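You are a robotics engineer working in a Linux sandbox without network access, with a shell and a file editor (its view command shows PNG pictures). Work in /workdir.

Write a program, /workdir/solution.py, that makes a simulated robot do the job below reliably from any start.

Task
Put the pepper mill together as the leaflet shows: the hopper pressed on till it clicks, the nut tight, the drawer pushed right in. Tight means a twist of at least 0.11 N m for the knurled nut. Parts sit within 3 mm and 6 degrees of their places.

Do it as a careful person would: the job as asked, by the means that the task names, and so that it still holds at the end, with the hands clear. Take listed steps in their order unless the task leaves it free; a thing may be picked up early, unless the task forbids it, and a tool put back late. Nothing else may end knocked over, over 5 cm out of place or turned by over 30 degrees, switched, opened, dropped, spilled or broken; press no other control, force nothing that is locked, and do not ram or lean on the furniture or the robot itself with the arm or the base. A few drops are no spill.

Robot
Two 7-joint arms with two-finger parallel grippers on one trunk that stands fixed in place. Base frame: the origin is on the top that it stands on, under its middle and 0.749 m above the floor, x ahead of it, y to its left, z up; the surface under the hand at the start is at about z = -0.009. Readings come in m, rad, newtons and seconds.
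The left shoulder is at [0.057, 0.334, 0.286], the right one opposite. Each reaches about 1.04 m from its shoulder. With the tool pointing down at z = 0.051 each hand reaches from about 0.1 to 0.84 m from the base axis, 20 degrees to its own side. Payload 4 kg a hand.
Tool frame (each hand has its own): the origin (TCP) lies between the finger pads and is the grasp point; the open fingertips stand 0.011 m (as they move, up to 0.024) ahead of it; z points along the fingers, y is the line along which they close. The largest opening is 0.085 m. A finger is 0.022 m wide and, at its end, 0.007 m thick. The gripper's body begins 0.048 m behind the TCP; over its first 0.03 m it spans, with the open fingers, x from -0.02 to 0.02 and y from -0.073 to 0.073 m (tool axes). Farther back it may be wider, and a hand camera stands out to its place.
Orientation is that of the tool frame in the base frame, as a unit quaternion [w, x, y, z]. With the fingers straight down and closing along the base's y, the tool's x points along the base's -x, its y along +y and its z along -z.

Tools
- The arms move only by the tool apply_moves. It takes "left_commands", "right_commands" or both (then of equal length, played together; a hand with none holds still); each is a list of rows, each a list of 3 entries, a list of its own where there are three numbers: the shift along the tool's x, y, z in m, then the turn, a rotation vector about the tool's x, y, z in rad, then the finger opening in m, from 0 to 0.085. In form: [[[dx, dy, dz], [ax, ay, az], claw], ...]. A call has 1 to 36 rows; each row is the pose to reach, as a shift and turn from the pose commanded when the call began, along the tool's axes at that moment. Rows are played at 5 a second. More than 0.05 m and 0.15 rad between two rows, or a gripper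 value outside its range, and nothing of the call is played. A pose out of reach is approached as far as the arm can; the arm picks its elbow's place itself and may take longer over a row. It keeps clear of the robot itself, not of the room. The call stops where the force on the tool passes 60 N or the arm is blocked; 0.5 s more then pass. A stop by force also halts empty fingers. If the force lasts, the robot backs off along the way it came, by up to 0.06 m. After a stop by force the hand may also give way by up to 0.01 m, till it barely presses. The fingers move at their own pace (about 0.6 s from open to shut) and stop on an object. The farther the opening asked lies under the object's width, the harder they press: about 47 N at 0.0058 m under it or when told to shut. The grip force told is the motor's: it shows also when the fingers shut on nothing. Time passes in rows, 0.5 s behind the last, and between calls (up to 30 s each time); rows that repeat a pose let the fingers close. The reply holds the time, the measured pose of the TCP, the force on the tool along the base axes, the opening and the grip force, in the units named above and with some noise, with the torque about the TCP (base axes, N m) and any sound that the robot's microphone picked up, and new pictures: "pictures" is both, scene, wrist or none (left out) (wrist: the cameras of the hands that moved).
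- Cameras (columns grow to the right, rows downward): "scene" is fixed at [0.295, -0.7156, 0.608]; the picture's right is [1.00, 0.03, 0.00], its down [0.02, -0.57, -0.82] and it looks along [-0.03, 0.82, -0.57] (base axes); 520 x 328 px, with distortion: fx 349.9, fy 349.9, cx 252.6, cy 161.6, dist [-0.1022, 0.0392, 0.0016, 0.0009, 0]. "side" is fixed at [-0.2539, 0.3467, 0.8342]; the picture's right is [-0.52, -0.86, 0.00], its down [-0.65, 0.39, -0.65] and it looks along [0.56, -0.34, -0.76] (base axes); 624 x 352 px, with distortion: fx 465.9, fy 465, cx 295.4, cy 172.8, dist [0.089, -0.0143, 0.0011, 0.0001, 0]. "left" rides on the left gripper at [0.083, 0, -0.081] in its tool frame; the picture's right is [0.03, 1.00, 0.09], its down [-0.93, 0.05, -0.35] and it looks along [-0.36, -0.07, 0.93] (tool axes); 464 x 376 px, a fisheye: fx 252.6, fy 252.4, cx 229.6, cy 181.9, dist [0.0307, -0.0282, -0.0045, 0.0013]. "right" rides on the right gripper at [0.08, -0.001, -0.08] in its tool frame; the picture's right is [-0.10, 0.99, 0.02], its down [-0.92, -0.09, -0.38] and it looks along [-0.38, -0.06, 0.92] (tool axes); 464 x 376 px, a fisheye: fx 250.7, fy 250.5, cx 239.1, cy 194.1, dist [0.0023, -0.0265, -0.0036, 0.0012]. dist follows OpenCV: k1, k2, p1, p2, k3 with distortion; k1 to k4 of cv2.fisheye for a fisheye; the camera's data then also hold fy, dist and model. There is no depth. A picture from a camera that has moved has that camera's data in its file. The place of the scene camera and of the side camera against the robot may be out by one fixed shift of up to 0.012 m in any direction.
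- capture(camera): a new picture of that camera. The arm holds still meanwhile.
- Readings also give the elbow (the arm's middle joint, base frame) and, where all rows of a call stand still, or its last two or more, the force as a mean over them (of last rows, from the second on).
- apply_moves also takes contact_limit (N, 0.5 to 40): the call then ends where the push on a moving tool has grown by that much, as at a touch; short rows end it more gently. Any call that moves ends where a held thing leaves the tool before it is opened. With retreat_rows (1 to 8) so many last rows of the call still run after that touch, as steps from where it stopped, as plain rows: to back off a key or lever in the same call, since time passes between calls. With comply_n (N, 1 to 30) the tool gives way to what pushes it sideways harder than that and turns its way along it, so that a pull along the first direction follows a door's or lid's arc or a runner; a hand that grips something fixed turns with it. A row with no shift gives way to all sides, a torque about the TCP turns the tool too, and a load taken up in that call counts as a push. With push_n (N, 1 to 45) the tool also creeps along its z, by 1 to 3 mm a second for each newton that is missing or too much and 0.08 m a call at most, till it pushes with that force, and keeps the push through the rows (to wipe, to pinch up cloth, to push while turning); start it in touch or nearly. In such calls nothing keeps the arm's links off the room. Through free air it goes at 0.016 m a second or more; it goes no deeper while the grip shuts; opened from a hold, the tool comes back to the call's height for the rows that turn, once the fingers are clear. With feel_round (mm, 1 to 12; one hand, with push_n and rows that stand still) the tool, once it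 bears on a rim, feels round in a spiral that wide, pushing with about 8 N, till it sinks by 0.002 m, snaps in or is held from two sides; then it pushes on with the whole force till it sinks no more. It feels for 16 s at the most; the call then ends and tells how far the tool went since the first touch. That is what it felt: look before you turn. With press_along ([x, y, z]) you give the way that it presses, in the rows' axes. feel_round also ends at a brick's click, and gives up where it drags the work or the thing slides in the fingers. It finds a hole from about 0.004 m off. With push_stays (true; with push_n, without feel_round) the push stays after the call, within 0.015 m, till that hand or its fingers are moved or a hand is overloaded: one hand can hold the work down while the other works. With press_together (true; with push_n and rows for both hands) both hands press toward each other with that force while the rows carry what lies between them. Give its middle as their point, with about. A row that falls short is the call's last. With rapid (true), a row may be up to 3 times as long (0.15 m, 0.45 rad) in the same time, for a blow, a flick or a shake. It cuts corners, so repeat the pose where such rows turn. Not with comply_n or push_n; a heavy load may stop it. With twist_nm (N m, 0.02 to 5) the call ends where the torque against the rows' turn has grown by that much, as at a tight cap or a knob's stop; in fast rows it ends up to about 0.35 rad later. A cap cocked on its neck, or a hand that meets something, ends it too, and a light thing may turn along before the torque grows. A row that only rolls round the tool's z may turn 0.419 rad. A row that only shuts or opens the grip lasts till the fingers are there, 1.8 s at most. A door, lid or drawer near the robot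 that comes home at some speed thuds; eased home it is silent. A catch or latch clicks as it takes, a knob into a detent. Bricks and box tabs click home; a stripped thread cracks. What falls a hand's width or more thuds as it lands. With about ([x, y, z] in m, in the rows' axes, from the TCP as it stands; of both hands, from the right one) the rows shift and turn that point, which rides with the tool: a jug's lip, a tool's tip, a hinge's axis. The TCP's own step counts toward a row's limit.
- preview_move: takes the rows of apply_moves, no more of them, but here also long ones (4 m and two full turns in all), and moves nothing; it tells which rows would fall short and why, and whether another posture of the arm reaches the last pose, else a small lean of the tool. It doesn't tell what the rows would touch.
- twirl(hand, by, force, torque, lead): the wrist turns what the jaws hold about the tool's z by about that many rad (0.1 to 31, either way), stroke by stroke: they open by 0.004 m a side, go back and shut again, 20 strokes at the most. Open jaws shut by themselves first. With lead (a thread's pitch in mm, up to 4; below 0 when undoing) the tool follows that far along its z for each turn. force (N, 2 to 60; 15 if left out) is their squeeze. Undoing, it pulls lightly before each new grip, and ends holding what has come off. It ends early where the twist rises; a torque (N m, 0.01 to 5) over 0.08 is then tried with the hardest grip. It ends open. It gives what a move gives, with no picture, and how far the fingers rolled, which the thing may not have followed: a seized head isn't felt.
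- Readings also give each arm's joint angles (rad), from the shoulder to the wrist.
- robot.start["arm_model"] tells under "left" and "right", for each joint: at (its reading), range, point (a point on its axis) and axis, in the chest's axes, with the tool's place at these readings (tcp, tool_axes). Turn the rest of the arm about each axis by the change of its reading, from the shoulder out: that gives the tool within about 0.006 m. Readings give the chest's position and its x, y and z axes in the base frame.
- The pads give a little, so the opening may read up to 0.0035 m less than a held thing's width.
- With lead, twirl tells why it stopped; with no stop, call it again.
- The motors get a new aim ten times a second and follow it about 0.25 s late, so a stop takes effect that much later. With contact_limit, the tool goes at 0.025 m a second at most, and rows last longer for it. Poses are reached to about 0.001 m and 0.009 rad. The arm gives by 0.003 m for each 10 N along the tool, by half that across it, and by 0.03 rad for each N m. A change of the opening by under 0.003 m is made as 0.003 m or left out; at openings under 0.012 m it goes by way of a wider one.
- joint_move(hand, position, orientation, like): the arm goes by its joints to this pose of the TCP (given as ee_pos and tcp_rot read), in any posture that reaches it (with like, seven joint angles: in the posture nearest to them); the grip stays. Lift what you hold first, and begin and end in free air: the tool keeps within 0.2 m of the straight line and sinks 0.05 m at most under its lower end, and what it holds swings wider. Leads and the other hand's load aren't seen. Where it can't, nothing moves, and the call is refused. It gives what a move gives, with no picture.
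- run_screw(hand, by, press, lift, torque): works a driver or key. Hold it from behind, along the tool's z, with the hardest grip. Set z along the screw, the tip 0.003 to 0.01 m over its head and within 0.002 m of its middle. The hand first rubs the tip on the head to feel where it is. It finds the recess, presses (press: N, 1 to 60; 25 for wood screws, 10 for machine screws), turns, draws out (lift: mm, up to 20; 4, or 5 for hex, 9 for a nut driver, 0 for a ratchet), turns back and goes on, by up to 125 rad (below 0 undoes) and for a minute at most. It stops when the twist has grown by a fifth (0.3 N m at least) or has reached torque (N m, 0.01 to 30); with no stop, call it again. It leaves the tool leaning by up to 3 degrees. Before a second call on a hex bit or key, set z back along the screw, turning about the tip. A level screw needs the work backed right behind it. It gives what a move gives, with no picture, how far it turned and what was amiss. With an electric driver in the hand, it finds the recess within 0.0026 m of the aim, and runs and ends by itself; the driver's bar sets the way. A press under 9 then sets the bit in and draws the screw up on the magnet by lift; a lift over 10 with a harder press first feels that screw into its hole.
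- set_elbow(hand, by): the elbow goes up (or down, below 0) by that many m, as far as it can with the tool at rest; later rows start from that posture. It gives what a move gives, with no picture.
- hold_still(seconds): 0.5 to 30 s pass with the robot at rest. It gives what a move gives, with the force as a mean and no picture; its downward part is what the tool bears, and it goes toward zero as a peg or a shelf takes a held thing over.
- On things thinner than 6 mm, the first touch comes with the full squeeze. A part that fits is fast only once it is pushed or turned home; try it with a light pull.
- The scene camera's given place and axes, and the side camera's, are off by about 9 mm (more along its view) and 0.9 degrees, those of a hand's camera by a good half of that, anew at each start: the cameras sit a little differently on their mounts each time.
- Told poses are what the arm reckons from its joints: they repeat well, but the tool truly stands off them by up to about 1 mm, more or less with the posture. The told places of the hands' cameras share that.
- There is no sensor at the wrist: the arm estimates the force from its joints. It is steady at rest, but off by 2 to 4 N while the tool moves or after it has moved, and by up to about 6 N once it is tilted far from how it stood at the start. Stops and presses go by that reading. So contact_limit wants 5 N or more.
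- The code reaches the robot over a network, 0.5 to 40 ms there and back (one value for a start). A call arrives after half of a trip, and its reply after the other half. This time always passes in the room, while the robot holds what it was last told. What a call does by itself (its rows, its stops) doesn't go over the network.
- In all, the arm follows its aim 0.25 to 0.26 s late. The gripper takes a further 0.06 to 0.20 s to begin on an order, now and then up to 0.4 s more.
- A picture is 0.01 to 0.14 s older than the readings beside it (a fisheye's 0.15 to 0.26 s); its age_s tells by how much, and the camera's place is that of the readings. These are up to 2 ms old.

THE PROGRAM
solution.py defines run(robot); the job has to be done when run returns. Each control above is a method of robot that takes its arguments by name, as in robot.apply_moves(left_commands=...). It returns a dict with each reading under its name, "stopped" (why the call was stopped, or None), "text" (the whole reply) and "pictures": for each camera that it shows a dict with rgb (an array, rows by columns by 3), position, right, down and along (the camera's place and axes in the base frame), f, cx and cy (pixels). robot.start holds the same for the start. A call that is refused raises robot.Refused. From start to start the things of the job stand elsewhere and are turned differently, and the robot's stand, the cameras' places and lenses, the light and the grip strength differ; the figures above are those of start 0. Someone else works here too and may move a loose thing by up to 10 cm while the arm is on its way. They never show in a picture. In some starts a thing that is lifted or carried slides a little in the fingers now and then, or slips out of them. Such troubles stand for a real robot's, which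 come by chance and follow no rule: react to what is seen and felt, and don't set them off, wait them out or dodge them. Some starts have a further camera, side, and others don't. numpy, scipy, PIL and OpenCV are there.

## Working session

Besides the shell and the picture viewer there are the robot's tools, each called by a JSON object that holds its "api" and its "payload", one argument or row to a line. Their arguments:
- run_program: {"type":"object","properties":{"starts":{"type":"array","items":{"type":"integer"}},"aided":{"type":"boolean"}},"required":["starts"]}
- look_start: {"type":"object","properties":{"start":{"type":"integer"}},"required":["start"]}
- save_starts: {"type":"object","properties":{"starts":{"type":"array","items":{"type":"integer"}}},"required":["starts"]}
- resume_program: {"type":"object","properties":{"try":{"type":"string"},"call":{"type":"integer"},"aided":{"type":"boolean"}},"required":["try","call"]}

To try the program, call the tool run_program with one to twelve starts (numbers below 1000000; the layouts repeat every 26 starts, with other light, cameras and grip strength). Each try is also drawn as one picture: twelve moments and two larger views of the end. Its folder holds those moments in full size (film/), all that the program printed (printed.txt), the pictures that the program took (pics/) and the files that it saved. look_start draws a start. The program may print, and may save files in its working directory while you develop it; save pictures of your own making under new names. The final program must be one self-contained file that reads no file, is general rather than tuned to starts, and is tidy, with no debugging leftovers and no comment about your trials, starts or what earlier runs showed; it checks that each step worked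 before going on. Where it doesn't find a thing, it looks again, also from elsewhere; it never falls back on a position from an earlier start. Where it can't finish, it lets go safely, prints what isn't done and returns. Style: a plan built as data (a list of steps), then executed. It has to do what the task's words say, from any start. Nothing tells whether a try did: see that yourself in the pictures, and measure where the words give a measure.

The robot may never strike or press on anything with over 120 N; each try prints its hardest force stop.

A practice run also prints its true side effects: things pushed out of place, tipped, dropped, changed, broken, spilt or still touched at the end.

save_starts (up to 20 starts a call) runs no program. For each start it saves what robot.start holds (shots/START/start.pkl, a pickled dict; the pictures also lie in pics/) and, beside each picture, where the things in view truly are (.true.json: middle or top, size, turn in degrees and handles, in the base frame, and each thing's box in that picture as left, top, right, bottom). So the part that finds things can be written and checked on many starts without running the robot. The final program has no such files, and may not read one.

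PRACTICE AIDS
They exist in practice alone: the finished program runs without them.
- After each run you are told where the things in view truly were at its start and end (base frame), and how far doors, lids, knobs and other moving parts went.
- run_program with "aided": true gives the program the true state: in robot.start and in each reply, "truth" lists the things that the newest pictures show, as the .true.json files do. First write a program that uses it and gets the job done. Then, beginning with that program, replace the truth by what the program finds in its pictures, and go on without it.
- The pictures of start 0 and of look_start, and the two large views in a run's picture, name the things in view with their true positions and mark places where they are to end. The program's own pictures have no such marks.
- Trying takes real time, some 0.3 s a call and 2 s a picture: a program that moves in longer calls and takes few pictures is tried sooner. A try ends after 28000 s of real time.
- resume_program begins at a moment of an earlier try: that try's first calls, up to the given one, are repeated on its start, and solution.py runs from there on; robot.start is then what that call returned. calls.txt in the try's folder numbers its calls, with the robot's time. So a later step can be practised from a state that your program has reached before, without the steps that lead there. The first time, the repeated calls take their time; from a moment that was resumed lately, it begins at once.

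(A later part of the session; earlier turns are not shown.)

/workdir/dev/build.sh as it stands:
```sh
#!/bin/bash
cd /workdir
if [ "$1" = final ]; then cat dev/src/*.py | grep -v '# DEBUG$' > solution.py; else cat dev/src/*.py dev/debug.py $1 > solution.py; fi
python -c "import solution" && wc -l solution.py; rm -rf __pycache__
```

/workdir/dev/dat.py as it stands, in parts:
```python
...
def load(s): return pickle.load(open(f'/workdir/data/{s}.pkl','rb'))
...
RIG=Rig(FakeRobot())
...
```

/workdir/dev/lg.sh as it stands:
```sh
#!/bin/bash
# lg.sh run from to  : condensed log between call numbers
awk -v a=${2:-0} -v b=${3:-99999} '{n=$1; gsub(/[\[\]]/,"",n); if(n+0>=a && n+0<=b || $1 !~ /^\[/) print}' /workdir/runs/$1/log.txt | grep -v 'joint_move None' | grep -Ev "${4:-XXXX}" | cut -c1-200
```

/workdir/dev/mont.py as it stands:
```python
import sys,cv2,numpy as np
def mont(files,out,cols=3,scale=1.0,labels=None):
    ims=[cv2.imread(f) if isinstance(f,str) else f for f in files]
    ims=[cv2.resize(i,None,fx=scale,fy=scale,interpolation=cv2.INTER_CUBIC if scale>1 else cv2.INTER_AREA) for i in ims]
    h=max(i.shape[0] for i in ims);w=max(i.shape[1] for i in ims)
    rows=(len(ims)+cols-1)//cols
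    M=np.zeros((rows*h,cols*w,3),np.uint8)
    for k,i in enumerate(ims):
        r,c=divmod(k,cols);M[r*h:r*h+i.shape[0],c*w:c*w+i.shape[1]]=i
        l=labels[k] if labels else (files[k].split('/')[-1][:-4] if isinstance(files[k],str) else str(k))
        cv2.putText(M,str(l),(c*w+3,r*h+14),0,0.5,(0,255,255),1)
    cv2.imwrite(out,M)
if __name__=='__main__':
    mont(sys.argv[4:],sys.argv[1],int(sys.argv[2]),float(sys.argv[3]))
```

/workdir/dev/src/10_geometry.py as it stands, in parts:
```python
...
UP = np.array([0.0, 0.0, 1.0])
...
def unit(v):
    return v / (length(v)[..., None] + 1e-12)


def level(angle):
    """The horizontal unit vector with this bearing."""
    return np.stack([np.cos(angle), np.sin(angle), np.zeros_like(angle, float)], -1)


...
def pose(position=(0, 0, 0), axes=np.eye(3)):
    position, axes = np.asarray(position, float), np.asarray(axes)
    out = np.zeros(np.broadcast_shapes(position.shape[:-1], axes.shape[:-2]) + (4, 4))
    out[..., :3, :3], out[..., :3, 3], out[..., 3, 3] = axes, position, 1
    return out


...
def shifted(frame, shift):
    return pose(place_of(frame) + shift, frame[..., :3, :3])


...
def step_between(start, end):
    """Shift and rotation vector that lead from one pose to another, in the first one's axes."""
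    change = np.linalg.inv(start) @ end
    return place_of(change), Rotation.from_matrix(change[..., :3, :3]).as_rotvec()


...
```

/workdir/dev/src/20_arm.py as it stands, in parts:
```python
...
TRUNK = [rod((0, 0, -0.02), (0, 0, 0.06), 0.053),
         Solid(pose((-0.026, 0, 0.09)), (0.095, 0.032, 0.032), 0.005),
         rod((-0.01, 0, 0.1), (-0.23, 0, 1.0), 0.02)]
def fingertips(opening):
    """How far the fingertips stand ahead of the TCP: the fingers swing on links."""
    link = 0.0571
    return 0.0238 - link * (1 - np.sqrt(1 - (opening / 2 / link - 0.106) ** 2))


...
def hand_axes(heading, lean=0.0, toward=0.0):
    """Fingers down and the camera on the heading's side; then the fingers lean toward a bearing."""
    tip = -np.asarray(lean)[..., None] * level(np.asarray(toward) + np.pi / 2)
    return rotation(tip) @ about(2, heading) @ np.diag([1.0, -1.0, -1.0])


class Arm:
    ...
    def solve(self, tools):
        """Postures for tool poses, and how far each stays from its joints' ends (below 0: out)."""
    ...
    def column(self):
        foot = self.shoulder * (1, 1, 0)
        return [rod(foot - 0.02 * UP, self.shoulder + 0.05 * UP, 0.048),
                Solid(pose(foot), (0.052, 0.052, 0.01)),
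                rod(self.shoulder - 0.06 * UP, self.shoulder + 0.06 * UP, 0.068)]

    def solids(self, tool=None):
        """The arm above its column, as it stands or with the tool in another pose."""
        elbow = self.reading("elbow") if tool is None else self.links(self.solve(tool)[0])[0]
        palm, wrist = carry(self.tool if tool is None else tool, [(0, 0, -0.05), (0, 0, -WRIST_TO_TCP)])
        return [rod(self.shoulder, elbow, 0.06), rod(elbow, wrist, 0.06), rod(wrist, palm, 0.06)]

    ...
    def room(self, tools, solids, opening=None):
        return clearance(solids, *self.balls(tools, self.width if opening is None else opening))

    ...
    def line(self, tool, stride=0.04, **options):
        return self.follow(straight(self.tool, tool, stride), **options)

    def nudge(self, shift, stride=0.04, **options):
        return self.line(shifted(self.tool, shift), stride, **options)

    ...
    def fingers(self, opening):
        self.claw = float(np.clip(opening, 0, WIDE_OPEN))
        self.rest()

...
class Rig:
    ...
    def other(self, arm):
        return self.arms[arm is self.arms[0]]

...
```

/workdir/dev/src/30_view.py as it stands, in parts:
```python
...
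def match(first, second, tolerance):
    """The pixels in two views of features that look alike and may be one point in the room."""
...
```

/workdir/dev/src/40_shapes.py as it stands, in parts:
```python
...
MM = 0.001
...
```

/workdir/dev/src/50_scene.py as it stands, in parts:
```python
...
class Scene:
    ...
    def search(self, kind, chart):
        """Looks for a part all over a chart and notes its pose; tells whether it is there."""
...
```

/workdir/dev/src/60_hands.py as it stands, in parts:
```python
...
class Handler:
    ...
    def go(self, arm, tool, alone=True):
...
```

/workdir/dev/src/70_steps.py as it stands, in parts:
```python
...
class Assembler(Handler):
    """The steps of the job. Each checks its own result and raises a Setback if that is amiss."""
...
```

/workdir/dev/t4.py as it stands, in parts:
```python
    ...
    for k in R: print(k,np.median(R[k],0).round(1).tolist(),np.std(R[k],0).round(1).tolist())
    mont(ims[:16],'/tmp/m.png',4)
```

```bash
cd /workdir && for s in 0 1 2 3 4 5 6 7; do echo S$s; grep -E 'in hand|grip |left the tool' runs/024_start$s/log.txt | python3 -c "
import sys,re
out=[]
for l in sys.stdin:
    l=l.strip()
    if 'grip' in l: m=re.match(r'\[(\d+)\] grip (\D+) ([\d.]+) ([\d.]+)',l); out.append('\n %s %s %+.1f'%(m[1],m[2],float(m[3])-float(m[4])))
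    elif 'in hand' in l: m=re.search(r'\[([^\[]*)\] tilt (\d+)',l); out.append(' ('+','.join('%.0f'%float(x) for x in m[1].split())+' t'+m[2]+')')
    else: out.append(' SLIP')
print(''.join(out).replace('\n',';'))
"; done
```

```text
S0
; 104 spindle -0.5 (-1,1,1 t0) (-1,-1,1 t0); 147 burr ring +0.7 (-0,-1,0 t0) (0,1,-0 t0); 185 hopper -0.8 (-0,-1,-0 t0) (0,0,1 t0); 233 lid -0.5 (0,0,1 t0) (-0,0,0 t0); 276 crank -0.5 (0,-0,-1 t0) (-0,-1,0 t0); 390 nut -0.3 (-0,-0,-0 t0) (-1,-0,-0 t0) SLIP; 556 drawer +0.2 (-0,1,1 t0) (-0,1,-0 t76) (0,0,-0 t75) (-0,-0,-0 t0) (-0,-1,-0 t76) (0,1,-0 t76)
S1
; 140 case -0.4 SLIP SLIP; 175 spindle -0.4 (-0,0,4 t0) (-1,-0,3 t0); 221 burr ring -0.2; 249 burr ring +0.5 (-0,-0,1 t0) (-0,0,1 t0); 288 hopper -2.5 (0,-0,0 t0) (-1,0,5 t1); 432 hopper -1.5 (-0,-0,0 t0) (-0,1,1 t0); 481 lid -0.3 (-0,-1,1 t0) (-0,1,0 t0); 531 crank -0.7 (1,-0,2 t4) (1,-0,2 t4); 590 nut -0.5 (2,-0,1 t0) (1,-0,1 t0)
S2
; 101 case -0.8; 144 spindle -0.7 (0,-0,2 t0) (0,0,2 t0); 186 burr ring -0.5 (0,0,1 t0) (-0,-0,1 t0); 228 hopper -2.1 (0,1,0 t0) (-0,-0,0 t0); 276 lid -0.8 (-1,0,-0 t0) (0,0,1 t0); 344 crank -0.7 (-1,0,0 t0) (0,-0,0 t0); 436 nut -0.4 (-0,1,0 t0) (-0,-1,1 t0); 603 drawer +0.1; 632 drawer +0.1 (0,-0,1 t0) (0,-0,0 t17) (1,0,0 t17) (0,0,0 t0) (1,-0,0 t17) (1,-0,1 t18)
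S3
; 104 spindle -0.6 (-0,-0,0 t0) (0,-0,0 t0); 148 burr ring +0.5 (0,-1,1 t0) (0,-0,0 t0); 189 hopper -2.2 (-0,-0,1 t0) (0,1,6 t1); 333 hopper -1.1 (1,0,1 t0) (0,-1,0 t0); 384 lid -0.3 (0,-0,1 t0) (-0,0,-0 t0); 432 crank -0.3 (-0,0,1 t0) (-0,0,1 t0); 531 nut -0.4; 565 nut -0.8 (-1,-0,0 t0) (-0,-0,-1 t0) SLIP SLIP; 771 drawer -0.3; 801 drawer +0.0 (-0,-0,0 t2) (1,-0,1 t70) (-1,0,1 t70) (0,-0,1 t2)
S4
; 102 spindle -0.3 (0,-1,1 t0) (0,0,1 t0); 141 burr ring +0.6 (0,0,1 t0) (-0,-0,1 t0); 180 hopper -2.1; 208 hopper -0.6 (1,-1,1 t0) (-0,0,0 t0); 254 lid -0.6 (-1,0,0 t0) (-1,0,1 t0); 301 crank -0.4 (1,1,-0 t0) (1,0,2 t4); 365 nut +0.0 (0,-1,0 t0) (-1,0,0 t0); 511 drawer -0.6; 537 drawer -0.2 (0,-0,-0 t0) (-5,0,2 t80) (5,-0,1 t80) (1,0,4 t7)
S5
; 101 case -0.8; 160 spindle -0.8 (1,0,1 t0) (1,-1,1 t0); 201 burr ring +0.3 (0,0,0 t0) (0,0,1 t0); 244 hopper -0.6 (1,-2,1 t0) (-1,0,0 t0); 389 hopper -0.8 (-0,-0,-0 t0) (-0,-0,-0 t0); 438 lid -1.2 (1,-0,0 t0) (-1,0,1 t0); 485 crank -0.5 (0,-1,-0 t0) (2,-0,-0 t0); 600 nut -0.4 (1,-2,0 t0) (-1,1,0 t0)
S6
; 100 spindle -0.6 (-0,1,3 t0) (0,-1,4 t0); 162 burr ring +0.1 SLIP; 191 burr ring +0.1 SLIP; 236 burr ring +4.5
S7
; 103 spindle -0.9 (-0,-0,2 t0) (0,1,1 t0); 143 burr ring -0.5; 170 burr ring +0.5 (-0,-1,0 t0) (1,-0,0 t0); 221 hopper -2.1 (-0,0,0 t0) (1,-0,1 t0); 269 lid -0.4 (-1,-1,-1 t0) (0,1,-1 t0); 304 crank -0.6; 340 crank -0.5 (-1,-1,-1 t0) (-1,-1,-0 t1); 411 nut -0.1 (1,-0,1 t0) (2,0,1 t0); 576 drawer +0.0 (1,1,0 t0) (0,0,1 t17) (0,0,-0 t17) (1,0,0 t0) (0,0,0 t17) (1,0,-0 t17)
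```

```bash
cd /workdir && for s in 0 2 3 4 5 7; do echo S$s; grep -E 'lower|heard|table ' runs/024_start$s/log.txt | python3 -c "
import sys,re
out=[];last=None
for l in sys.stdin:
    m=re.match(r'\[(\d+)\] lower (\D+) \[.*?\] \S+ (True|False) (\S+)',l)
    if m:
        if m[2]!=last: out.append('; '+m[2]);last=m[2]
        out.append(m[4]+('' if m[3]=='True' else 'n'))
    elif 'table felt' in l: out.append('| tf %.1f'%float(l.split()[-1]))
    elif 'heard' in l: out.append(l.strip().split('] ')[1])
print(' '.join(out))
"; done; dev/lg.sh 024_start4 560 720 'in hand|search (lid|spindle|hopper|crank|nut)'
```

```text
S0
; spindle -0.6n ; burr ring 0.2 ; hopper -0.2 heard snap 14 | tf 0.2 ; lid 0.6 | tf 0.3 ; crank 6.7 7.2 7.1 7.1 7.0 6.9 6.8 6.5 6.2 5.6 0.4 ; nut -0.5n
S2
; spindle -0.9n ; burr ring -0.2 ; hopper 0.9 heard snap 24 | tf -0.4 ; lid -0.2 | tf 0.1 ; crank 6.9 6.5 6.5 6.3 6.0 5.7 5.3 -0.1 ; nut -1.3
S3
; spindle -0.8 ; burr ring 0.3 ; hopper 6.7 7.2 6.8 7.0 6.8 6.9 7.1 6.7 6.9 7.2 7.2 7.0 6.9 6.8 6.8 1.4 heard snap 36 | tf -0.4 ; lid -0.5n | tf 0.2 ; crank 8.1 8.2 8.1 8.0 7.9 7.6 7.1 6.6 1.2n ; nut 0.5
S4
; spindle -0.2n ; burr ring 0.5 ; hopper 0.2 heard snap 14 | tf -0.0 ; lid 0.3 | tf -0.3 ; crank 6.3 6.1 5.6 0.9 ; nut 0.7n
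S5
; spindle 0.7 ; burr ring 0.9n ; hopper 15.4n 14.2n 13.6n 13.6n 15.7n 15.5n 16.0n 14.4n 14.0n 12.2n 15.8n 16.3n 17.4n 17.5n 15.2n 1.6 heard snap 36 | tf 0.2 ; lid 1.4 | tf 0.2 ; crank 7.7 7.6 7.9 7.8 7.9 7.6 7.5 7.2 7.0 6.7 1.3 ; nut 1.4
S7
; spindle -0.5n ; burr ring 8.4 0.1n ; hopper 1.3 heard snap 36 | tf -0.4 ; lid -0.3n | tf -0.5 ; crank 6.7 6.3 6.1 5.7 0.1n ; nut 1.2
[561] track case 1 0.3 [ 2.65 -3.55]
[561]   err case [-0.11 -0.13  1.01] -0.4
[569] floor 0.1788404374402135
[575] slid False [-1.6  2.7  0.3]
[577] == the drawer right in 1115.7 577
[581] track case 1 0.07 [ 0.29 -1.13]
[581] search case [0.14, 0.08, 0.05]
[592] search case [0.33, 0.1, 0.07]
[592] !! the case has been moved
[592] == the drawer right in 1139.0 592
[598] track case 1 0.31 [-0.4  -0.93]
[602] track case 1 0.25 [-2.24  0.04]
[602]   err case [ 0.28 -0.05  1.  ] -0.1
[602] drawer [0.13, 0.21, 0.12, 0.14, 0.18, 0.12, 0.1, 0.13, 0.12, 0.1, 0.12] [ 7.72 -1.13 10.  ] -0.003923279592530927
[606] pushed False [-2.9  3.2 -0.4] 
[611] track case 1 0.3 [ 0.1  -0.72]
[614] track case 1 0.22 [-0.51  0.55]
[614]   err case [ 0.22 -0.43  0.99] -0.4
[614] drawer [0.19, 0.22, 0.17, 0.11, 0.13, 0.17, 0.17, 0.17, 0.15, 0.1, 0.13] [ 7.85 -1.31 10.  ] 0.005616594983494213
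[614] !! the drawer is not right in
[614] == the drawer right in 1172.1 614
[617] track case 1 0.29 [-0.05 -0.11]
[620] track case 1 0.23 [-0.45  0.17]
[620]   err case [ 0.04 -0.45  0.98] -0.4
[620] drawer [0.2, 0.23, 0.18, 0.08, 0.09, 0.14, 0.16, 0.1, 0.14, 0.09, 0.09] [ 7.78 -1.45 10.  ] 0.00674959903502235
[623] !! the right hand did not get to its place
[623] == the drawer right in 1182.2 623
[627] track case 1 0.28 [ 0.64 -0.15]
[630] track case 1 0.21 [-0.76  0.12]
[630]   err case [ 0.52 -0.56  0.98] -0.2
[630] drawer [0.17, 0.2, 0.18, 0.08, 0.14, 0.14, 0.16, 0.11, 0.09, 0.11, 0.09] [ 7.8  -1.04 10.  ] 0.0012319518792503915
[636] pushed False [-1.   3.   0.4] 
[644] track case 1 0.04 [1.2 6.9]
[644] search case [0.06, 0.05, 0.05]
[655] search case [0.4, 0.05, 0.04]
[661] track case 1 0.06 [-1.77 -0.28]
[661] search case [0.08, 0.03, 0.03]
[672] search case [0.35, 0.06, 0.04]
[672]   err case [-1.67  3.9   0.98] -1.1
[672] drawer [0.1, 0.08, 0.08, 0.1, 0.13, 0.13, 0.1, 0.09, 0.09, 0.12, 0.1] [29.01 -4.4  10.  ] 0.07793767210686302
[672] !! the drawer is not seen in the case
[672] == the drawer right in 1275.2 672
[679] track case 1 0.04 [1.62 6.23]
[679] search case [0.06, 0.05, 0.04]
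[690] search case [0.41, 0.06, 0.05]
[696] track case 1 0.02 [-2.18  3.76]
[696] search case [0.07, 0.03, 0.02]
[707] search case [0.4, 0.06, 0.05]
[707]   err case [-0.53  4.31  0.97] 0.3
[707] drawer [0.1, 0.08, 0.08, 0.06, 0.11, 0.13, 0.08, 0.11, 0.08, 0.13, 0.1] [32.29 -3.1  10.  ] 0.03810697901538897
[707] !! the drawer is not seen in the case
[707] == the hands clear 1343.0 707
[709] cpu 54.678964754
```

```bash
cd /workdir && cat > dev/kp.py <<'E'
import sys,pickle,numpy as np,cv2
# kp.py run from to [cols] [scale]
K=pickle.load(open(f'/workdir/runs/{sys.argv[1]}/kept.pkl','rb'))
a,b=int(sys.argv[2]),int(sys.argv[3]);cols=int(sys.argv[4]) if len(sys.argv)>4 else 3;sc=float(sys.argv[5]) if len(sys.argv)>5 else 1
ims=[]
for i,k in enumerate(K):
    if a<=k['call']<=b:
        im=cv2.resize(np.ascontiguousarray(k['picture']['rgb'][...,::-1]),None,fx=sc,fy=sc,interpolation=cv2.INTER_CUBIC if sc>1 else cv2.INTER_AREA)
        cv2.putText(im,f"{i} c{k['call']} {k['cam'][0]}",(4,14),0,0.5,(0,255,255),1);ims.append(im)
while len(ims)%cols: ims.append(ims[0]*0)
cv2.imwrite('/tmp/m.png',np.vstack([np.hstack(ims[i:i+cols]) for i in range(0,len(ims),cols)]));print(len(ims))
E
python dev/kp.py 024_start4 530 600 4 0.7; dev/lg.sh 024_start4 500 562
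```

```text
12
[502] track drawer 2 0.29 [-0.4 -0.3]
[502] hold drawer ('right', 0.0, 57) 2.0
[505] track drawer 1 0.51 [0.24 0.12]
[505]   err drawer [-0.85 -0.05  0.75] -0.1
[511] grip drawer 53.6 54.2 [0.11 0.75 0.24]
[519] hold drawer ('right', -0.3, 62.5) 2.64
[528] track drawer 2 0.48 [0.3  0.69]
[528] hold drawer ('right', -0.3, 62.5) 2.64
[531] track drawer 1 0.35 [-0.46 -0.05]
[531]   err drawer [-0.25 -0.31  1.  ] 0.1
[537] grip drawer 59.2 59.4 [ 0.29  0.36 -0.42]
[541]   in hand 74 drawer [ 0.21 -0.03 -0.08] tilt 0
[541] track case 1 0.0 [-0.08 -1.71]
[541] search case [0.07, 0.07, 0.01]
[550]   in hand 75 drawer [-4.72  0.01  1.53] tilt 80
[555]   in hand 76 drawer [ 4.63 -0.04  1.4 ] tilt 80
[555] search case [0.35, 0.06, 0.06]
[561]   in hand 77 drawer [1.1  0.45 4.27] tilt 7
[561] track case 1 0.3 [ 2.65 -3.55]
[561]   err case [-0.11 -0.13  1.01] -0.4
```

View /tmp/m.png

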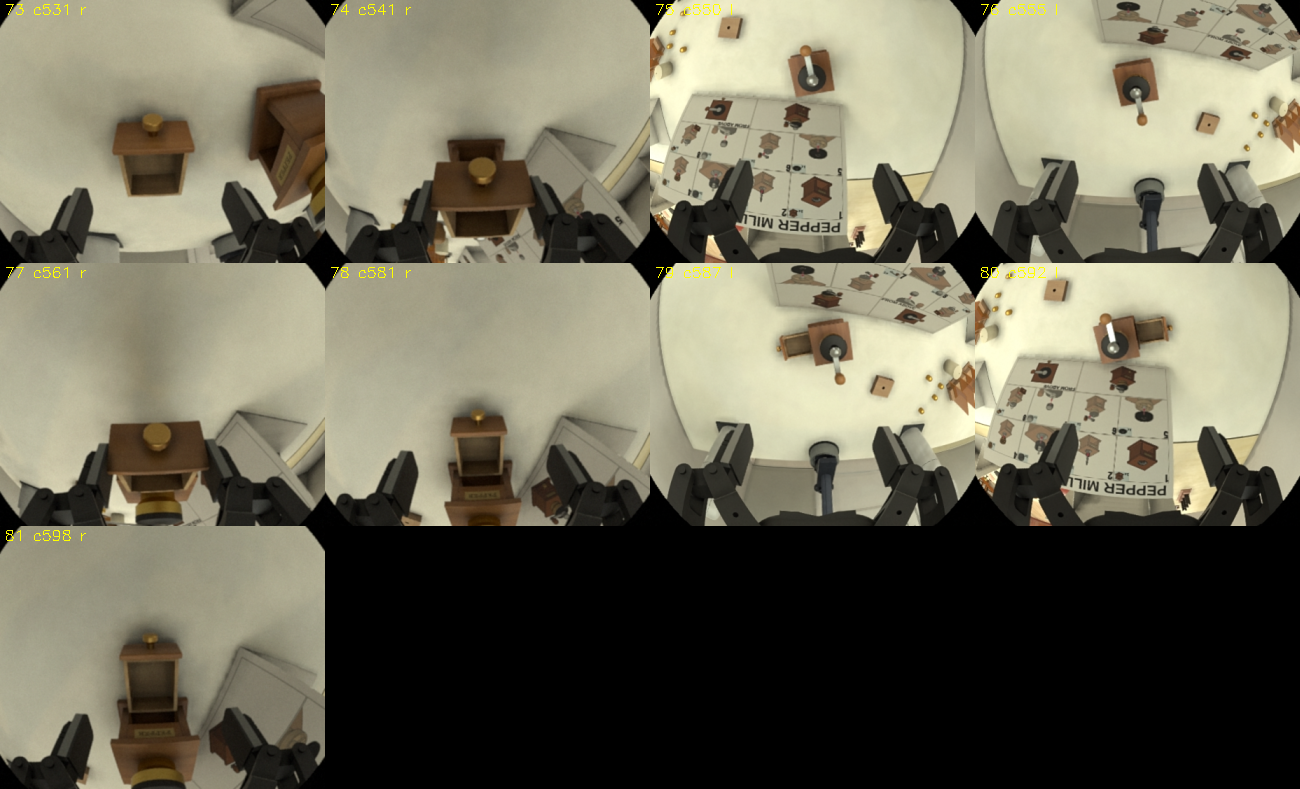

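```bash
cd /workdir && python - <<'E'
import pickle,numpy as np,cv2
K=pickle.load(open('runs/024_start6/kept.pkl','rb'))
ims=[]
for i,k in enumerate(K):
    if k['call'] in (156,185) or 215<=k['call']<=236:
        print(i,k['call'],k['truth'].get('burr ring'))
        im=k['picture']['rgb'][130:290,150:330,::-1]
        ims.append(cv2.resize(np.ascontiguousarray(im),None,fx=1.6,fy=1.6,interpolation=cv2.INTER_CUBIC))
cv2.imwrite('/tmp/m.png',np.hstack(ims))
for s in (0,2,3,4,7):
    K=pickle.load(open(f'runs/024_start{s}/kept.pkl','rb'));T=K[-1]['truth']
    print(s,round(K[-1]['gauge'][13],3),{n.split()[-1]:(t['tilt'],round((t['foot_top_z'][0]-T['pepper mill case']['foot_top_z'][0])*1000/K[-1]['gauge'][13],1)) for n,t in T.items() if n in('crank','knurled nut','hopper lid','brass hopper','grinder spindle','pepper drawer')})
E
```

```text
27 156 {'name': 'burr ring', 'centre': [0.258, 0.165, 0.009], 'size': [0.034, 0.034, 0.02], 'yaw': 62.0, 'tilt': 0, 'foot_top_z': [-0.001, 0.019]}
32 185 {'name': 'burr ring', 'centre': [0.26, 0.133, 0.009], 'size': [0.034, 0.034, 0.02], 'yaw': -58.0, 'tilt': 180, 'foot_top_z': [-0.001, 0.019]}
37 219 {'name': 'burr ring', 'centre': [0.345, 0.264, 0.016], 'size': [0.034, 0.034, 0.02], 'yaw': -123.0, 'tilt': 90, 'foot_top_z': [-0.002, 0.034]}
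38 225 {'name': 'burr ring', 'centre': [0.345, 0.264, 0.016], 'size': [0.034, 0.034, 0.02], 'yaw': -123.0, 'tilt': 90, 'foot_top_z': [-0.002, 0.034]}
39 230 {'name': 'burr ring', 'centre': [0.345, 0.264, 0.016], 'size': [0.034, 0.034, 0.02], 'yaw': -123.0, 'tilt': 90, 'foot_top_z': [-0.002, 0.034]}
0 0.976 {'spindle': (1, np.float64(48.2)), 'lid': (0, np.float64(112.7)), 'crank': (3, np.float64(120.9)), 'drawer': (0, np.float64(9.2)), 'hopper': (0, np.float64(79.9)), 'nut': (1, np.float64(133.2))}
2 1.024 {'spindle': (1, np.float64(48.8)), 'lid': (0, np.float64(113.3)), 'crank': (3, np.float64(121.1)), 'drawer': (0, np.float64(9.8)), 'hopper': (0, np.float64(80.1)), 'nut': (1, np.float64(133.8))}
3 1.043 {'spindle': (1, np.float64(48.9)), 'lid': (0, np.float64(114.1)), 'crank': (3, np.float64(120.8)), 'drawer': (0, np.float64(9.6)), 'hopper': (0, np.float64(80.5)), 'nut': (1, np.float64(134.2))}
4 0.951 {'spindle': (1, np.float64(48.4)), 'lid': (0, np.float64(113.6)), 'crank': (4, np.float64(121.0)), 'drawer': (58, np.float64(739.4)), 'hopper': (0, np.float64(79.9)), 'nut': (1, np.float64(133.6))}
7 0.997 {'spindle': (1, np.float64(49.1)), 'lid': (0, np.float64(113.3)), 'crank': (4, np.float64(120.4)), 'drawer': (0, np.float64(10.0)), 'hopper': (0, np.float64(80.2)), 'nut': (1, np.float64(133.4))}
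```

View /tmp/m.png

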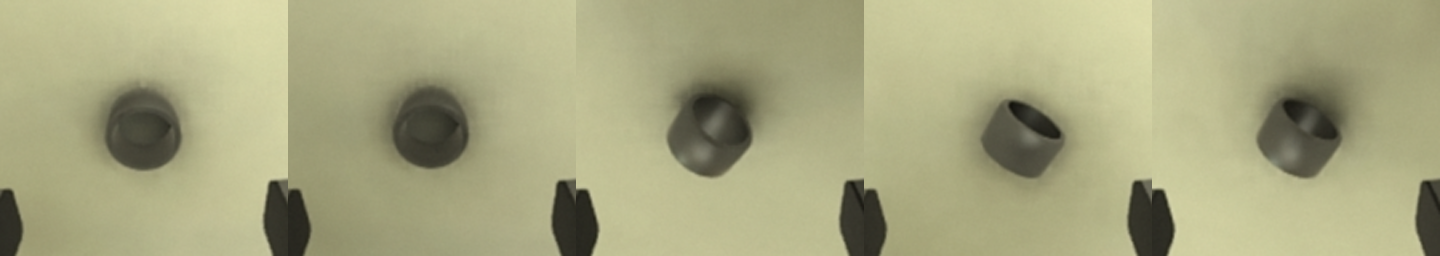

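```bash
cd /workdir && cat dev/dat.py dev/par.sh; grep -n "preview" -A3 dev/e*.py dev/base*.py | head -30; ls shots 2>/dev/null | head -50 | tr '\n' ' '; dev/lg.sh 024_start5 60 130 'track|in hand|  err|search' ; dev/lg.sh 024_start5 255 272
```

```text
import pickle,sys,numpy as np,cv2
sys.path.insert(0,'/workdir/dev')
from mont import mont
def load(s): return pickle.load(open(f'/workdir/data/{s}.pkl','rb'))
import glob
for f in sorted(glob.glob('/workdir/dev/src/[1-5]*.py')): exec(compile(open(f).read(),f,'exec'))
np.set_printoptions(precision=4,suppress=True,linewidth=170)
def toolof(p):
    r=p['reply'];c=p['cam']
    return pose(r[c+'_ee_pos'],Rotation.from_quat(np.roll(r[c+'_tcp_rot'],-1)).as_matrix())
def views(s,mounts=None,tags=None):
    D=load(s); mounts=np.zeros(12) if mounts is None else mounts; V=[]
    for p in D['pics']:
        if p['cam'] not in('left','right'): continue
        if tags and p['tag'] not in tags: continue
        b=hand_balls(p['reply'][p['cam']+'_width']); b=b[(b[:,2]>-0.09)]
        v=View(p,mounts[:6] if p['cam']=='left' else mounts[6:],np.c_[carry(toolof(p),b[:,:3]),b[:,3]+0.002])
        v.tag=p['tag'];v.cam=p['cam'];v.truth={t['name']:t for t in p['reply']['truth']};V.append(v)
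    return V,mounts,D['truth']
NAMES={'case':'pepper mill case','spindle':'grinder spindle','ring':'burr ring','hopper':'brass hopper','lid':'hopper lid','crank':'crank','nut':'knurled nut','drawer':'pepper drawer','block':'spindle block'}
def crop(v,c,half,n=400,pts=None,g=0.75):
    u=v.project(np.array(c,float));r=half/length(np.array(c)-v.place)*v.focal[0];k=n/2/r
    M=np.array([[k,0,n/2-k*u[0]],[0,k,n/2-k*u[1]]])
    im=cv2.warpAffine(v.rgb[:,:,::-1],M,(n,n),flags=cv2.INTER_CUBIC)
    im=np.uint8(255*np.clip(im/max(1,np.percentile(im,99)),0,1)**g)
    for P,col in (pts or []):
        for q in P: cv2.circle(im,tuple(int(round(x*8)) for x in M@[q[0],q[1],1]),9,col,-1,cv2.LINE_AA,3)
    return im
class FakeRobot:
    def __init__(s,n=0): s.start=pickle.load(open(f'/workdir/shots/{n}/start.pkl','rb'))
RIG=Rig(FakeRobot())
TN={CASE:'pepper mill case',DRAWER:'pepper drawer',SPINDLE:'spindle block',HOPPER:'brass hopper',LID:'hopper lid',CRANK:'crank',RING:'burr ring',NUT:'knurled nut'}
def true_xy(k,t):
    y=np.radians(t['yaw']);c=np.array(t['centre'])
    if k is CRANK: c=c-(t['size'][0]-t['size'][1])/2*level(y)
    if k in(DRAWER,CASE): y-=np.pi/2
    if k is DRAWER: c=c-0.0095*level(y)
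    return c[:2],y
#!/bin/bash
# par.sh script  -> all 26 layouts on two cores
export OMP_NUM_THREADS=1 OPENBLAS_NUM_THREADS=1 OPENCV_FOR_THREADS_NUM=1
python $@ $(seq 0 12) > /tmp/o1 2>&1 & python $@ $(seq 13 25) > /tmp/o2 2>&1; wait; cat /tmp/o1 /tmp/o2
dev/e14.py:10:    r=robot.preview_move(left_commands=[[d.tolist(),[0,0,0],0]]); print({k:v for k,v in r.items() if k!='truth'})
dev/e14.py-11-    B.go(pb+[0,0,0.17],Rb);B.go(pb,Rb); B.say('back'); extra(B.r); print(B.r['left_joint angles'])
dev/e14.py:12:    r=robot.preview_move(left_commands=[[(B.R.T@([0.03,0.03,0.05]-B.p)).tolist(),[0,0,0],0]]); print(r['text'])
dev/e14.py:13:    r=robot.preview_move(left_commands=[[(B.R.T@([1.2,0.03,0.05]-B.p)).tolist(),[0,0,0],0]]); print(r['text'])
0 1 10 11 12 13 14 15 16 17 18 19 2 20 21 22 23 24 25 26 27 28 29 3 4 5 52 53 6 7 8 9 [68] table -0.004171308146855369 -0.002578306008897451
[69] == the case in reach of both hands 151.3 69
[84] shades [0.745430696032012, 0.07733007152584183, -0.14011379091076986, 0.0380742215915474]
[84] places [(array([ 0.35, -0.2 ]), 0.6, 107.89, 'left'), (array([ 0.08, -0.15]), 0.6, 1.02, 'left')]
[84] hold case ('left', 0.0, 32) 0.0
[92] hold case ('left', 0.0, 32) 0.0
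[101] grip case 31.2 32.0 [ 0.31  0.05 -0.32]
[124]   > apply_moves None ['left hand out of reach, approached as far as the arm can'] 
[125] !! joint_move was refused: it found no way there; nothing moved
[125] == the case in reach of both hands 231.5 125
[255]   in hand 45 hopper [-0.51  0.37  0.49] tilt 0
[255] track case 1 0.45 [0.24 0.23]
[255]   err case [ 0.56  1.81 -0.2 ] 0.1
[261]   > apply_moves None ['right hand out of reach, approached as far as the arm can'] 
[261] lower hopper [0. 0. 0.] 0.0 False 15.4 [0.23 1.17] [ 1.8 -0.4  1.3]
[268]   > apply_moves None ['right hand out of reach, approached as far as the arm can'] 
[268] lower hopper [0.8 0.  0. ] 0.0 False 14.2 [0.33 1.37] [ 1.   1.2 -0.1]
```

```bash
cd /workdir && cat > /tmp/x1.py <<'E'
def _run(robot):
    A=Assembler(robot);L,R=A.rig.arms;rng=np.random.default_rng(1);out=[]
    def probe(arm,tools,tag):
        sh,tu=step_between(arm.tool,tools)
        try: r=robot.preview_move(**{arm.name+'_commands':[[a.tolist(),b.tolist(),0.03] for a,b in zip(sh,tu)]})
        except Exception as e: r={'err':str(e)}
        out.append(dict(tag=tag,arm=arm.name,tools=tools,readings={k:v for k,v in A.rig.readings.items() if k not in('pictures','truth','text')},r={k:v for k,v in r.items() if k not in('pictures','truth')}))
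    for a in (L,R): a.nudge(0.03*UP);a.fingers(0.03)
    for centre,r0,r1,n in (((0.057,0.334),0.12,0.3,70),((0.057,-0.334),0.1,0.22,70),((0,0),0.06,0.2,70)):
        for heading in (0.,-1.5,1.2):
            start=pose((0.3,centre[1]*0.5,0.37),hand_axes(heading));A.go(L,start)
            for i in range(n//3):
                p=np.r_[centre,0]+rng.uniform(r0,r1)*level(rng.uniform(-1.6,1.6));lean=rng.choice([0,0,0.3]);ax=hand_axes(heading+rng.uniform(-1,1),lean,rng.uniform(0,6.3))
                z=rng.uniform(0.03,0.2);a=p+0.17*unit(p-np.r_[centre,0])+z*UP
                tools=pose(np.linspace(a,p+z*UP,35),ax)
                if L.solve(tools[:10])[1].min()>0: probe(L,tools,'fixed')
    for toward,roll in ((-1.57,np.pi),(-0.8,np.pi/2),(-2.3,0)):
        spot=np.array([0.33,0,0]);post=pose(spot+(141*UP-47*level(toward))*MM+0.02*UP,hand_axes(toward+roll,1.35,toward))@pose(-fingertips(0)*UP)
        A.go(L,shifted(post,0.2*UP));L.line(post)
        for heading in (0.7,-0.8,2.2):
            A.go(R,pose((0.3,-0.2,0.25),hand_axes(heading)),False)
            for i in range(8):
                d=level(toward+rng.uniform(-0.7,0.7));z=rng.uniform(0.17,0.2)
                probe(R,pose(np.linspace(spot+0.12*d,spot-0.08*d,35)+z*UP,hand_axes(heading+rng.uniform(-1,1))),'arms')
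    pickle.dump(out,open('probe.pkl','wb'))
E
dev/build.sh /tmp/x1.py
```

```text
1847 solution.py
```

{"api": "run_program", "payload": {
  "starts": [0],
  "aided": true
}}

```text
start 0: the program ran to its end; ended at 90 s after 204 calls; force stops 0; side effects: none; picture: runs/025_start0/film.png
truly, at the start (base frame, m): pepper mill case middle [0.308, 0.109, 0.03], turned -174.0 degrees; grinder spindle middle [0.193, -0.143, 0.042], turned -69.0 degrees; burr ring middle [0.154, 0.083, 0.0], turned -99.0 degrees; hopper lid middle [0.349, -0.106, -0.004], turned -152.0 degrees; crank middle [0.346, -0.27, 0.007], turned 17.0 degrees; pepper drawer middle [0.212, -0.025, 0.008], turned -124.0 degrees; brass hopper middle [0.241, 0.293, 0.007], turned -116.0 degrees; knurled nut middle [0.065, 0.088, -0.001], turned 94.0 degrees; pepper mill leaflet middle [0.549, -0.057, 0.119], turned -82.0 degrees; spindle block middle [0.193, -0.143, 0.0], turned -84.0 degrees
truly, at the end (base frame, m): pepper mill case middle [0.308, 0.109, 0.03], turned -174.0 degrees; grinder spindle middle [0.193, -0.143, 0.042], turned -69.0 degrees; burr ring middle [0.154, 0.083, 0.0], turned -99.0 degrees; hopper lid middle [0.349, -0.106, -0.004], turned -152.0 degrees; crank middle [0.346, -0.27, 0.007], turned 17.0 degrees; pepper drawer middle [0.212, -0.025, 0.008], turned -124.0 degrees; brass hopper middle [0.241, 0.293, 0.007], turned -116.0 degrees; knurled nut middle [0.065, 0.088, -0.001], turned 94.0 degrees; pepper mill leaflet middle [0.549, -0.057, 0.119], turned -82.0 degrees; spindle block middle [0.193, -0.143, 0.0], turned -84.0 degrees
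A.go(L,shifted(post,0.2*UP));L.line(post)
    ~~~~^^^^^^^^^^^^^^^^^^^^^^^^
  File "solution.py", line 1104, in go
    arm.travel(tool, self.in_the_way(arm))
    ~~~~~~~~~~^^^^^^^^^^^^^^^^^^^^^^^^^^^^
  File "solution.py", line 352, in travel
    raise Setback(f"the {self.name} hand was stopped: {self.rig.reply['stopped']}")
<run_path>.Setback: the left hand was stopped: stopped in row 1 (left hand): the arm was blocked (upper arm on something outside); the commanded pose is now the measured one
```

View /workdir/runs/025_start0/film.png

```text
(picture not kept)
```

```bash
cd /workdir && head -20 runs/025_start0/log.txt | cut -c1-200; grep -v preview runs/025_start0/calls.txt | tail -8
```

```text
[9]   > joint_move None [] 
[18]   > joint_move None [] 
[21]   > joint_move None [] 
[26]   > joint_move None [] 
[31]   > joint_move None [] 
[43]   > apply_moves stopped in row 1 (left hand): the arm was blocked (upper arm on something outside); the commanded pose is now the measured one [] 
Traceback (most recent call last):
  File "solution.py", line 1818, in run
    try: _run(robot)
         ~~~~^^^^^^^
  File "solution.py", line 1841, in _run
    A.go(L,shifted(post,0.2*UP));L.line(post)
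    ~~~~^^^^^^^^^^^^^^^^^^^^^^^^
  File "solution.py", line 1104, in go
    arm.travel(tool, self.in_the_way(arm))
    ~~~~~~~~~~^^^^^^^^^^^^^^^^^^^^^^^^^^^^
  File "solution.py", line 352, in travel
    raise Setback(f"the {self.name} hand was stopped: {self.rig.reply['stopped']}")
<run_path>.Setback: the left hand was stopped: stopped in row 1 (left hand): the arm was blocked (upper arm on something outside); the commanded pose is now the measured one

181 76.0 s apply_moves
182 76.8 s apply_moves
191 81.8 s apply_moves
192 83.0 s apply_moves
193 83.7 s apply_moves
202 87.5 s apply_moves
203 88.4 s apply_moves
204 89.9 s apply_moves
```

```bash
cd /workdir && sed -i 's/((-1.57,np.pi),(-0.8,np.pi\/2),(-2.3,0))/((-1.57,np.pi),(-1.9,np.pi\/2),(-1.7,0.01))/; s/A.go(L,shifted(post,0.2\*UP));L.line(post)/pickle.dump(out,open("probe.pkl","wb"))\n        if L.solve(post)[1]<0: continue\n        A.go(L,shifted(post,0.15*UP));L.line(post)/' /tmp/x1.py && dev/build.sh /tmp/x1.py
```

```text
1849 solution.py
```

{"api": "run_program", "payload": {
  "starts": [0],
  "aided": true
}}

```text
start 0: the program ran to its end; ended at 111 s after 237 calls; force stops 0; side effects: none; picture: runs/026_start0/film.png
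truly, at the start (base frame, m): pepper mill case middle [0.308, 0.109, 0.03], turned -174.0 degrees; grinder spindle middle [0.193, -0.143, 0.042], turned -69.0 degrees; burr ring middle [0.154, 0.083, 0.0], turned -99.0 degrees; hopper lid middle [0.349, -0.106, -0.004], turned -152.0 degrees; crank middle [0.346, -0.27, 0.007], turned 17.0 degrees; pepper drawer middle [0.212, -0.025, 0.008], turned -124.0 degrees; brass hopper middle [0.241, 0.293, 0.007], turned -116.0 degrees; knurled nut middle [0.065, 0.088, -0.001], turned 94.0 degrees; pepper mill leaflet middle [0.549, -0.057, 0.119], turned -82.0 degrees; spindle block middle [0.193, -0.143, 0.0], turned -84.0 degrees
truly, at the end (base frame, m): pepper mill case middle [0.308, 0.109, 0.03], turned -174.0 degrees; grinder spindle middle [0.193, -0.143, 0.042], turned -69.0 degrees; burr ring middle [0.154, 0.083, 0.0], turned -99.0 degrees; hopper lid middle [0.349, -0.106, -0.004], turned -152.0 degrees; crank middle [0.346, -0.27, 0.007], turned 17.0 degrees; pepper drawer middle [0.212, -0.025, 0.008], turned -124.0 degrees; brass hopper middle [0.241, 0.293, 0.007], turned -116.0 degrees; knurled nut middle [0.065, 0.088, -0.001], turned 94.0 degrees; pepper mill leaflet middle [0.549, -0.057, 0.119], turned -82.0 degrees; spindle block middle [0.193, -0.143, 0.0], turned -84.0 degrees; pillar candle middle [0.329, -0.4, 0.023], turned -47.0 degrees; brass finial middle [0.253, -0.396, 0.0], turned -90.0 degrees; brass finial middle [0.208, -0.443, 0.0], turned -100.0 degrees; brass finial middle [0.276, -0.467, 0.0], turned -94.0 degrees; wide pane middle [0.291, -0.541, 0.051], turned 3.0 degrees; brass finial middle [0.208, -0.518, 0.0], turned -78.0 degrees
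```

```bash
cd /workdir && python - <<'E'
import pickle,collections,re
P=pickle.load(open('runs/026_start0/probe.pkl','rb'))
print(len(P),P[0]['r'].keys())
c=collections.Counter(re.sub(r'[-\d.]+','#',p['r'].get('text',p['r'].get('err')))[:260] for p in P)
for k,v in c.most_common(8): print(v,k)
print([p['r']['text'] for p in P if p['tag']=='arms'][0][:900])
E
```

```text
185 dict_keys(['stopped', 'text', 'every row is in reach'])
145 every row is in reach
6 left hand would fall short: row #, #, #, #, #, #, #, # (row #: joint # at its end (# is at the shoulder); short by # m and # rad; no clear posture reaches the last pose from here; it does with the tool turned by [#, #, #] rad about the base axes)
3 left hand would fall short: row #, #, #, #, #, #, #, #, #, #, # (row #: joint # at its end (# is at the shoulder); short by # m and # rad; no clear posture reaches the last pose from here; it does with the tool turned by [#, #, #] rad about the base axes)
3 left hand would fall short: row #, #, #, #, #, #, #, #, #, #, #, #, #, #, #, # (row #: joint # at its end (# is at the shoulder); short by # m and # rad; no clear posture reaches the last pose from here; it does with the tool turned by [#, #, #] rad about the 
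2 left hand would fall short: row #, #, #, #, #, #, #, #, #, #, #, #, #, #, #, #, # (row #: joint # at its end (# is at the shoulder); short by # m and # rad; no clear posture reaches the last pose from here; it does with the tool turned by [#, #, #] rad about t
2 left hand would fall short: row #, #, #, #, #, # (row #: joint # at its end (# is at the shoulder); short by # m and # rad; no clear posture reaches the last pose from here; it does with the tool turned by [#, #, #] rad about the base axes)
2 left hand would fall short: row #, #, #, #, #, #, # (row #: joint # at its end (# is at the shoulder); short by # m and # rad; no clear posture reaches the last pose from here; it does with the tool turned by [#, #, #] rad about the base axes)
2 left hand would fall short: row #, #, #, #, #, #, #, #, #, #, #, #, #, #, #, #, #, #, #, #, #, #, #, #, #, #, #, #, #, #, #, #, #, #, # (row #: the arm would meet the other arm; short by # m and # rad; another posture of the arm reaches the last pose)
every row is in reach
```

```bash
cd /workdir && cat > /tmp/a.py <<'E'
import sys,re;sys.path.insert(0,'dev')
exec(open('dev/dat.py').read())
P=pickle.load(open('runs/026_start0/probe.pkl','rb'))
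ok=[]
for p in P:
    RIG.readings.update(p['readings']);arm=RIG.arms[p['arm']=='right'];o=RIG.other(arm)
    t=p['r']['text'];m=re.search(r'\(row (\d+): ([^;(]*)',t)
    i=int(m[1])-1 if m else 34
    T=p['tools'][i];q,mg=arm.solve(T)
    g=[arm.room(T,s,0.03) for s in (TRUNK,arm.column(),o.column(),o.solids())]
    if m: print(p['tag'][0],i,m[2][-22:],np.round(np.array(g)*1000).astype(int),round(mg,2),q[3:].round(1))
    else: ok.append(g+[mg])
ok=np.array(ok);print((np.sort(ok,0)[:8].T*1000).round())
E
python /tmp/a.py
```

```text
f 34 joint 4 at its end  [50 50 50 50] -0.1 [ 2.5  0.   0.3 -0.1]
f 16 joint 4 at its end  [50 50 50 50] -0.1 [ 2.5 -1.1  0.2  0.9]
f 18 joint 4 at its end  [50 50 50 50] -0.08 [ 2.5 -0.6  0.5  2.3]
f 27 joint 4 at its end  [50 50 50 50] -0.08 [ 2.5  0.5  0.5 -0.5]
f 18 joint 4 at its end  [50 50 50 50] -0.07 [ 2.5 -0.6  0.5  1.1]
f 24 joint 4 at its end  [50 50 50 50] -0.05 [2.5 0.  0.1 0.1]
f 29 joint 4 at its end  [50 50 50 50] -0.1 [2.5 0.  0.3 0.8]
f 29 joint 4 at its end  [50 48 50 50] -0.07 [2.5 0.  0.6 1.2]
f 27 joint 4 at its end  [50 44 50 50] -0.09 [2.5 0.  0.6 2. ]
f 19 joint 4, 7 at its end  [50 27 50 50] -0.07 [2.5 0.3 0.6 2.7]
f 22 joint 4 at its end  [50 21 50 50] -0.07 [2.5 0.4 0.7 1.8]
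f 19 joint 4 at its end  [50 50 50 50] -0.07 [2.5 0.3 0.5 1.4]
f 19 joint 4 at its end  [50 50 50 50] -0.07 [2.5 0.  0.5 1.9]
f 27 joint 4 at its end  [50 50 50 50] -0.07 [2.5 0.  0.4 2. ]
f 27 joint 4 at its end  [50 50 50 50] -0.07 [2.5 0.  0.6 0.8]
f 27 joint 4 at its end  [23 50 50 50] -0.08 [ 2.5 -0.6  0.4  1.4]
f 13 joint 4 at its end  [50 50 50 50] -0.02 [ 2.5 -0.5  0.5 -2.7]
f 23 joint 4 at its end  [29 50 50 50] -0.06 [2.5 0.  0.3 1.2]
f 31 joint 4 at its end  [50 50 50 50] -0.02 [ 2.5 -1.   0.3 -1.2]
f 17 joint 4 at its end  [50 50 50 50] -0.08 [2.5 0.  0.2 2.3]
f 28 joint 4 at its end  [50 50 50 50] -0.09 [ 2.5  0.   0.2 -2.1]
f 24 joint 4 at its end  [50 50 50 50] -0.09 [ 2.5  0.   0.5 -1.2]
f 24 joint 4 at its end  [50 50 50 50] -0.08 [2.5 0.  0.5 1. ]
f 28 joint 4 at its end  [50 46 50 50] -0.08 [ 2.5 -0.4  0.6  0.8]
f 27 joint 4 at its end  [50 50 50 50] -0.05 [ 2.5  0.   0.2 -0.1]
f 15 joint 4 at its end  [50 50 50 50] -0.07 [2.5 0.  0.2 0.2]
f 20 joint 4 at its end  [31 50 50 50] -0.05 [ 2.5 -0.6 -0.1 -2.4]
f 30 uld meet the other arm [ 50  50 -35 -26] 0.8 [ 1.3  0.   1.2 -1.3]
f 30  meet the robot's body [ 50  50 -11  20] 1.03 [1.4 0.  1.  0.9]
f 34 uld meet the other arm [ 50  50 -34 -25] 0.69 [1.1 0.1 1.3 0. ]
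f 0  meet the robot's body [-26  50  50  50] 0.61 [ 2.1 -0.5  0.6  0.8]
f 0 joint 7 at its end  [50 50 50 50] 0.03 [0.5 0.  1.5 2.9]
f 33  meet the robot's body [50 50 -9 -4] 0.19 [ 0.8  0.   1.3 -2.8]
f 0 uld meet the other arm [ 50  50 -95 -95] 0.18 [ 0.5  0.3  1.7 -2. ]
f 0 uld meet the other arm [ 21  50 -57   1] 0.74 [ 0.9  0.3  1.3 -1.4]
f 0  meet the robot's body [ 50  50 -91 -86] 0.27 [ 0.6 -0.1  1.6 -1. ]
f 0 uld meet the other arm [  50   50  -91 -103] 0.35 [ 0.7 -0.1  1.6 -1. ]
f 0 uld meet the other arm [ 50  50 -33 -35] 0.87 [ 1.2  0.   1.1 -1. ]
f 0 uld meet the other arm [ 50  50 -73 -76] 0.9 [ 1.1  0.   1.1 -0.8]
f 0 uld meet the other arm [ 50  50 -56 -64] 0.21 [ 0.6  0.   1.5 -0.9]
[[-28. -25. -15. -15.  -4.  -4.  -3.  -1.]
 [ 11.  29.  32.  34.  38.  50.  50.  50.]
 [  1.   2.   4.   7.  10.  16.  18.  19.]
 [-32. -31. -26. -25. -23. -22. -22. -21.]
 [-85. -69. -66. -59. -50. -45. -32. -29.]]
```

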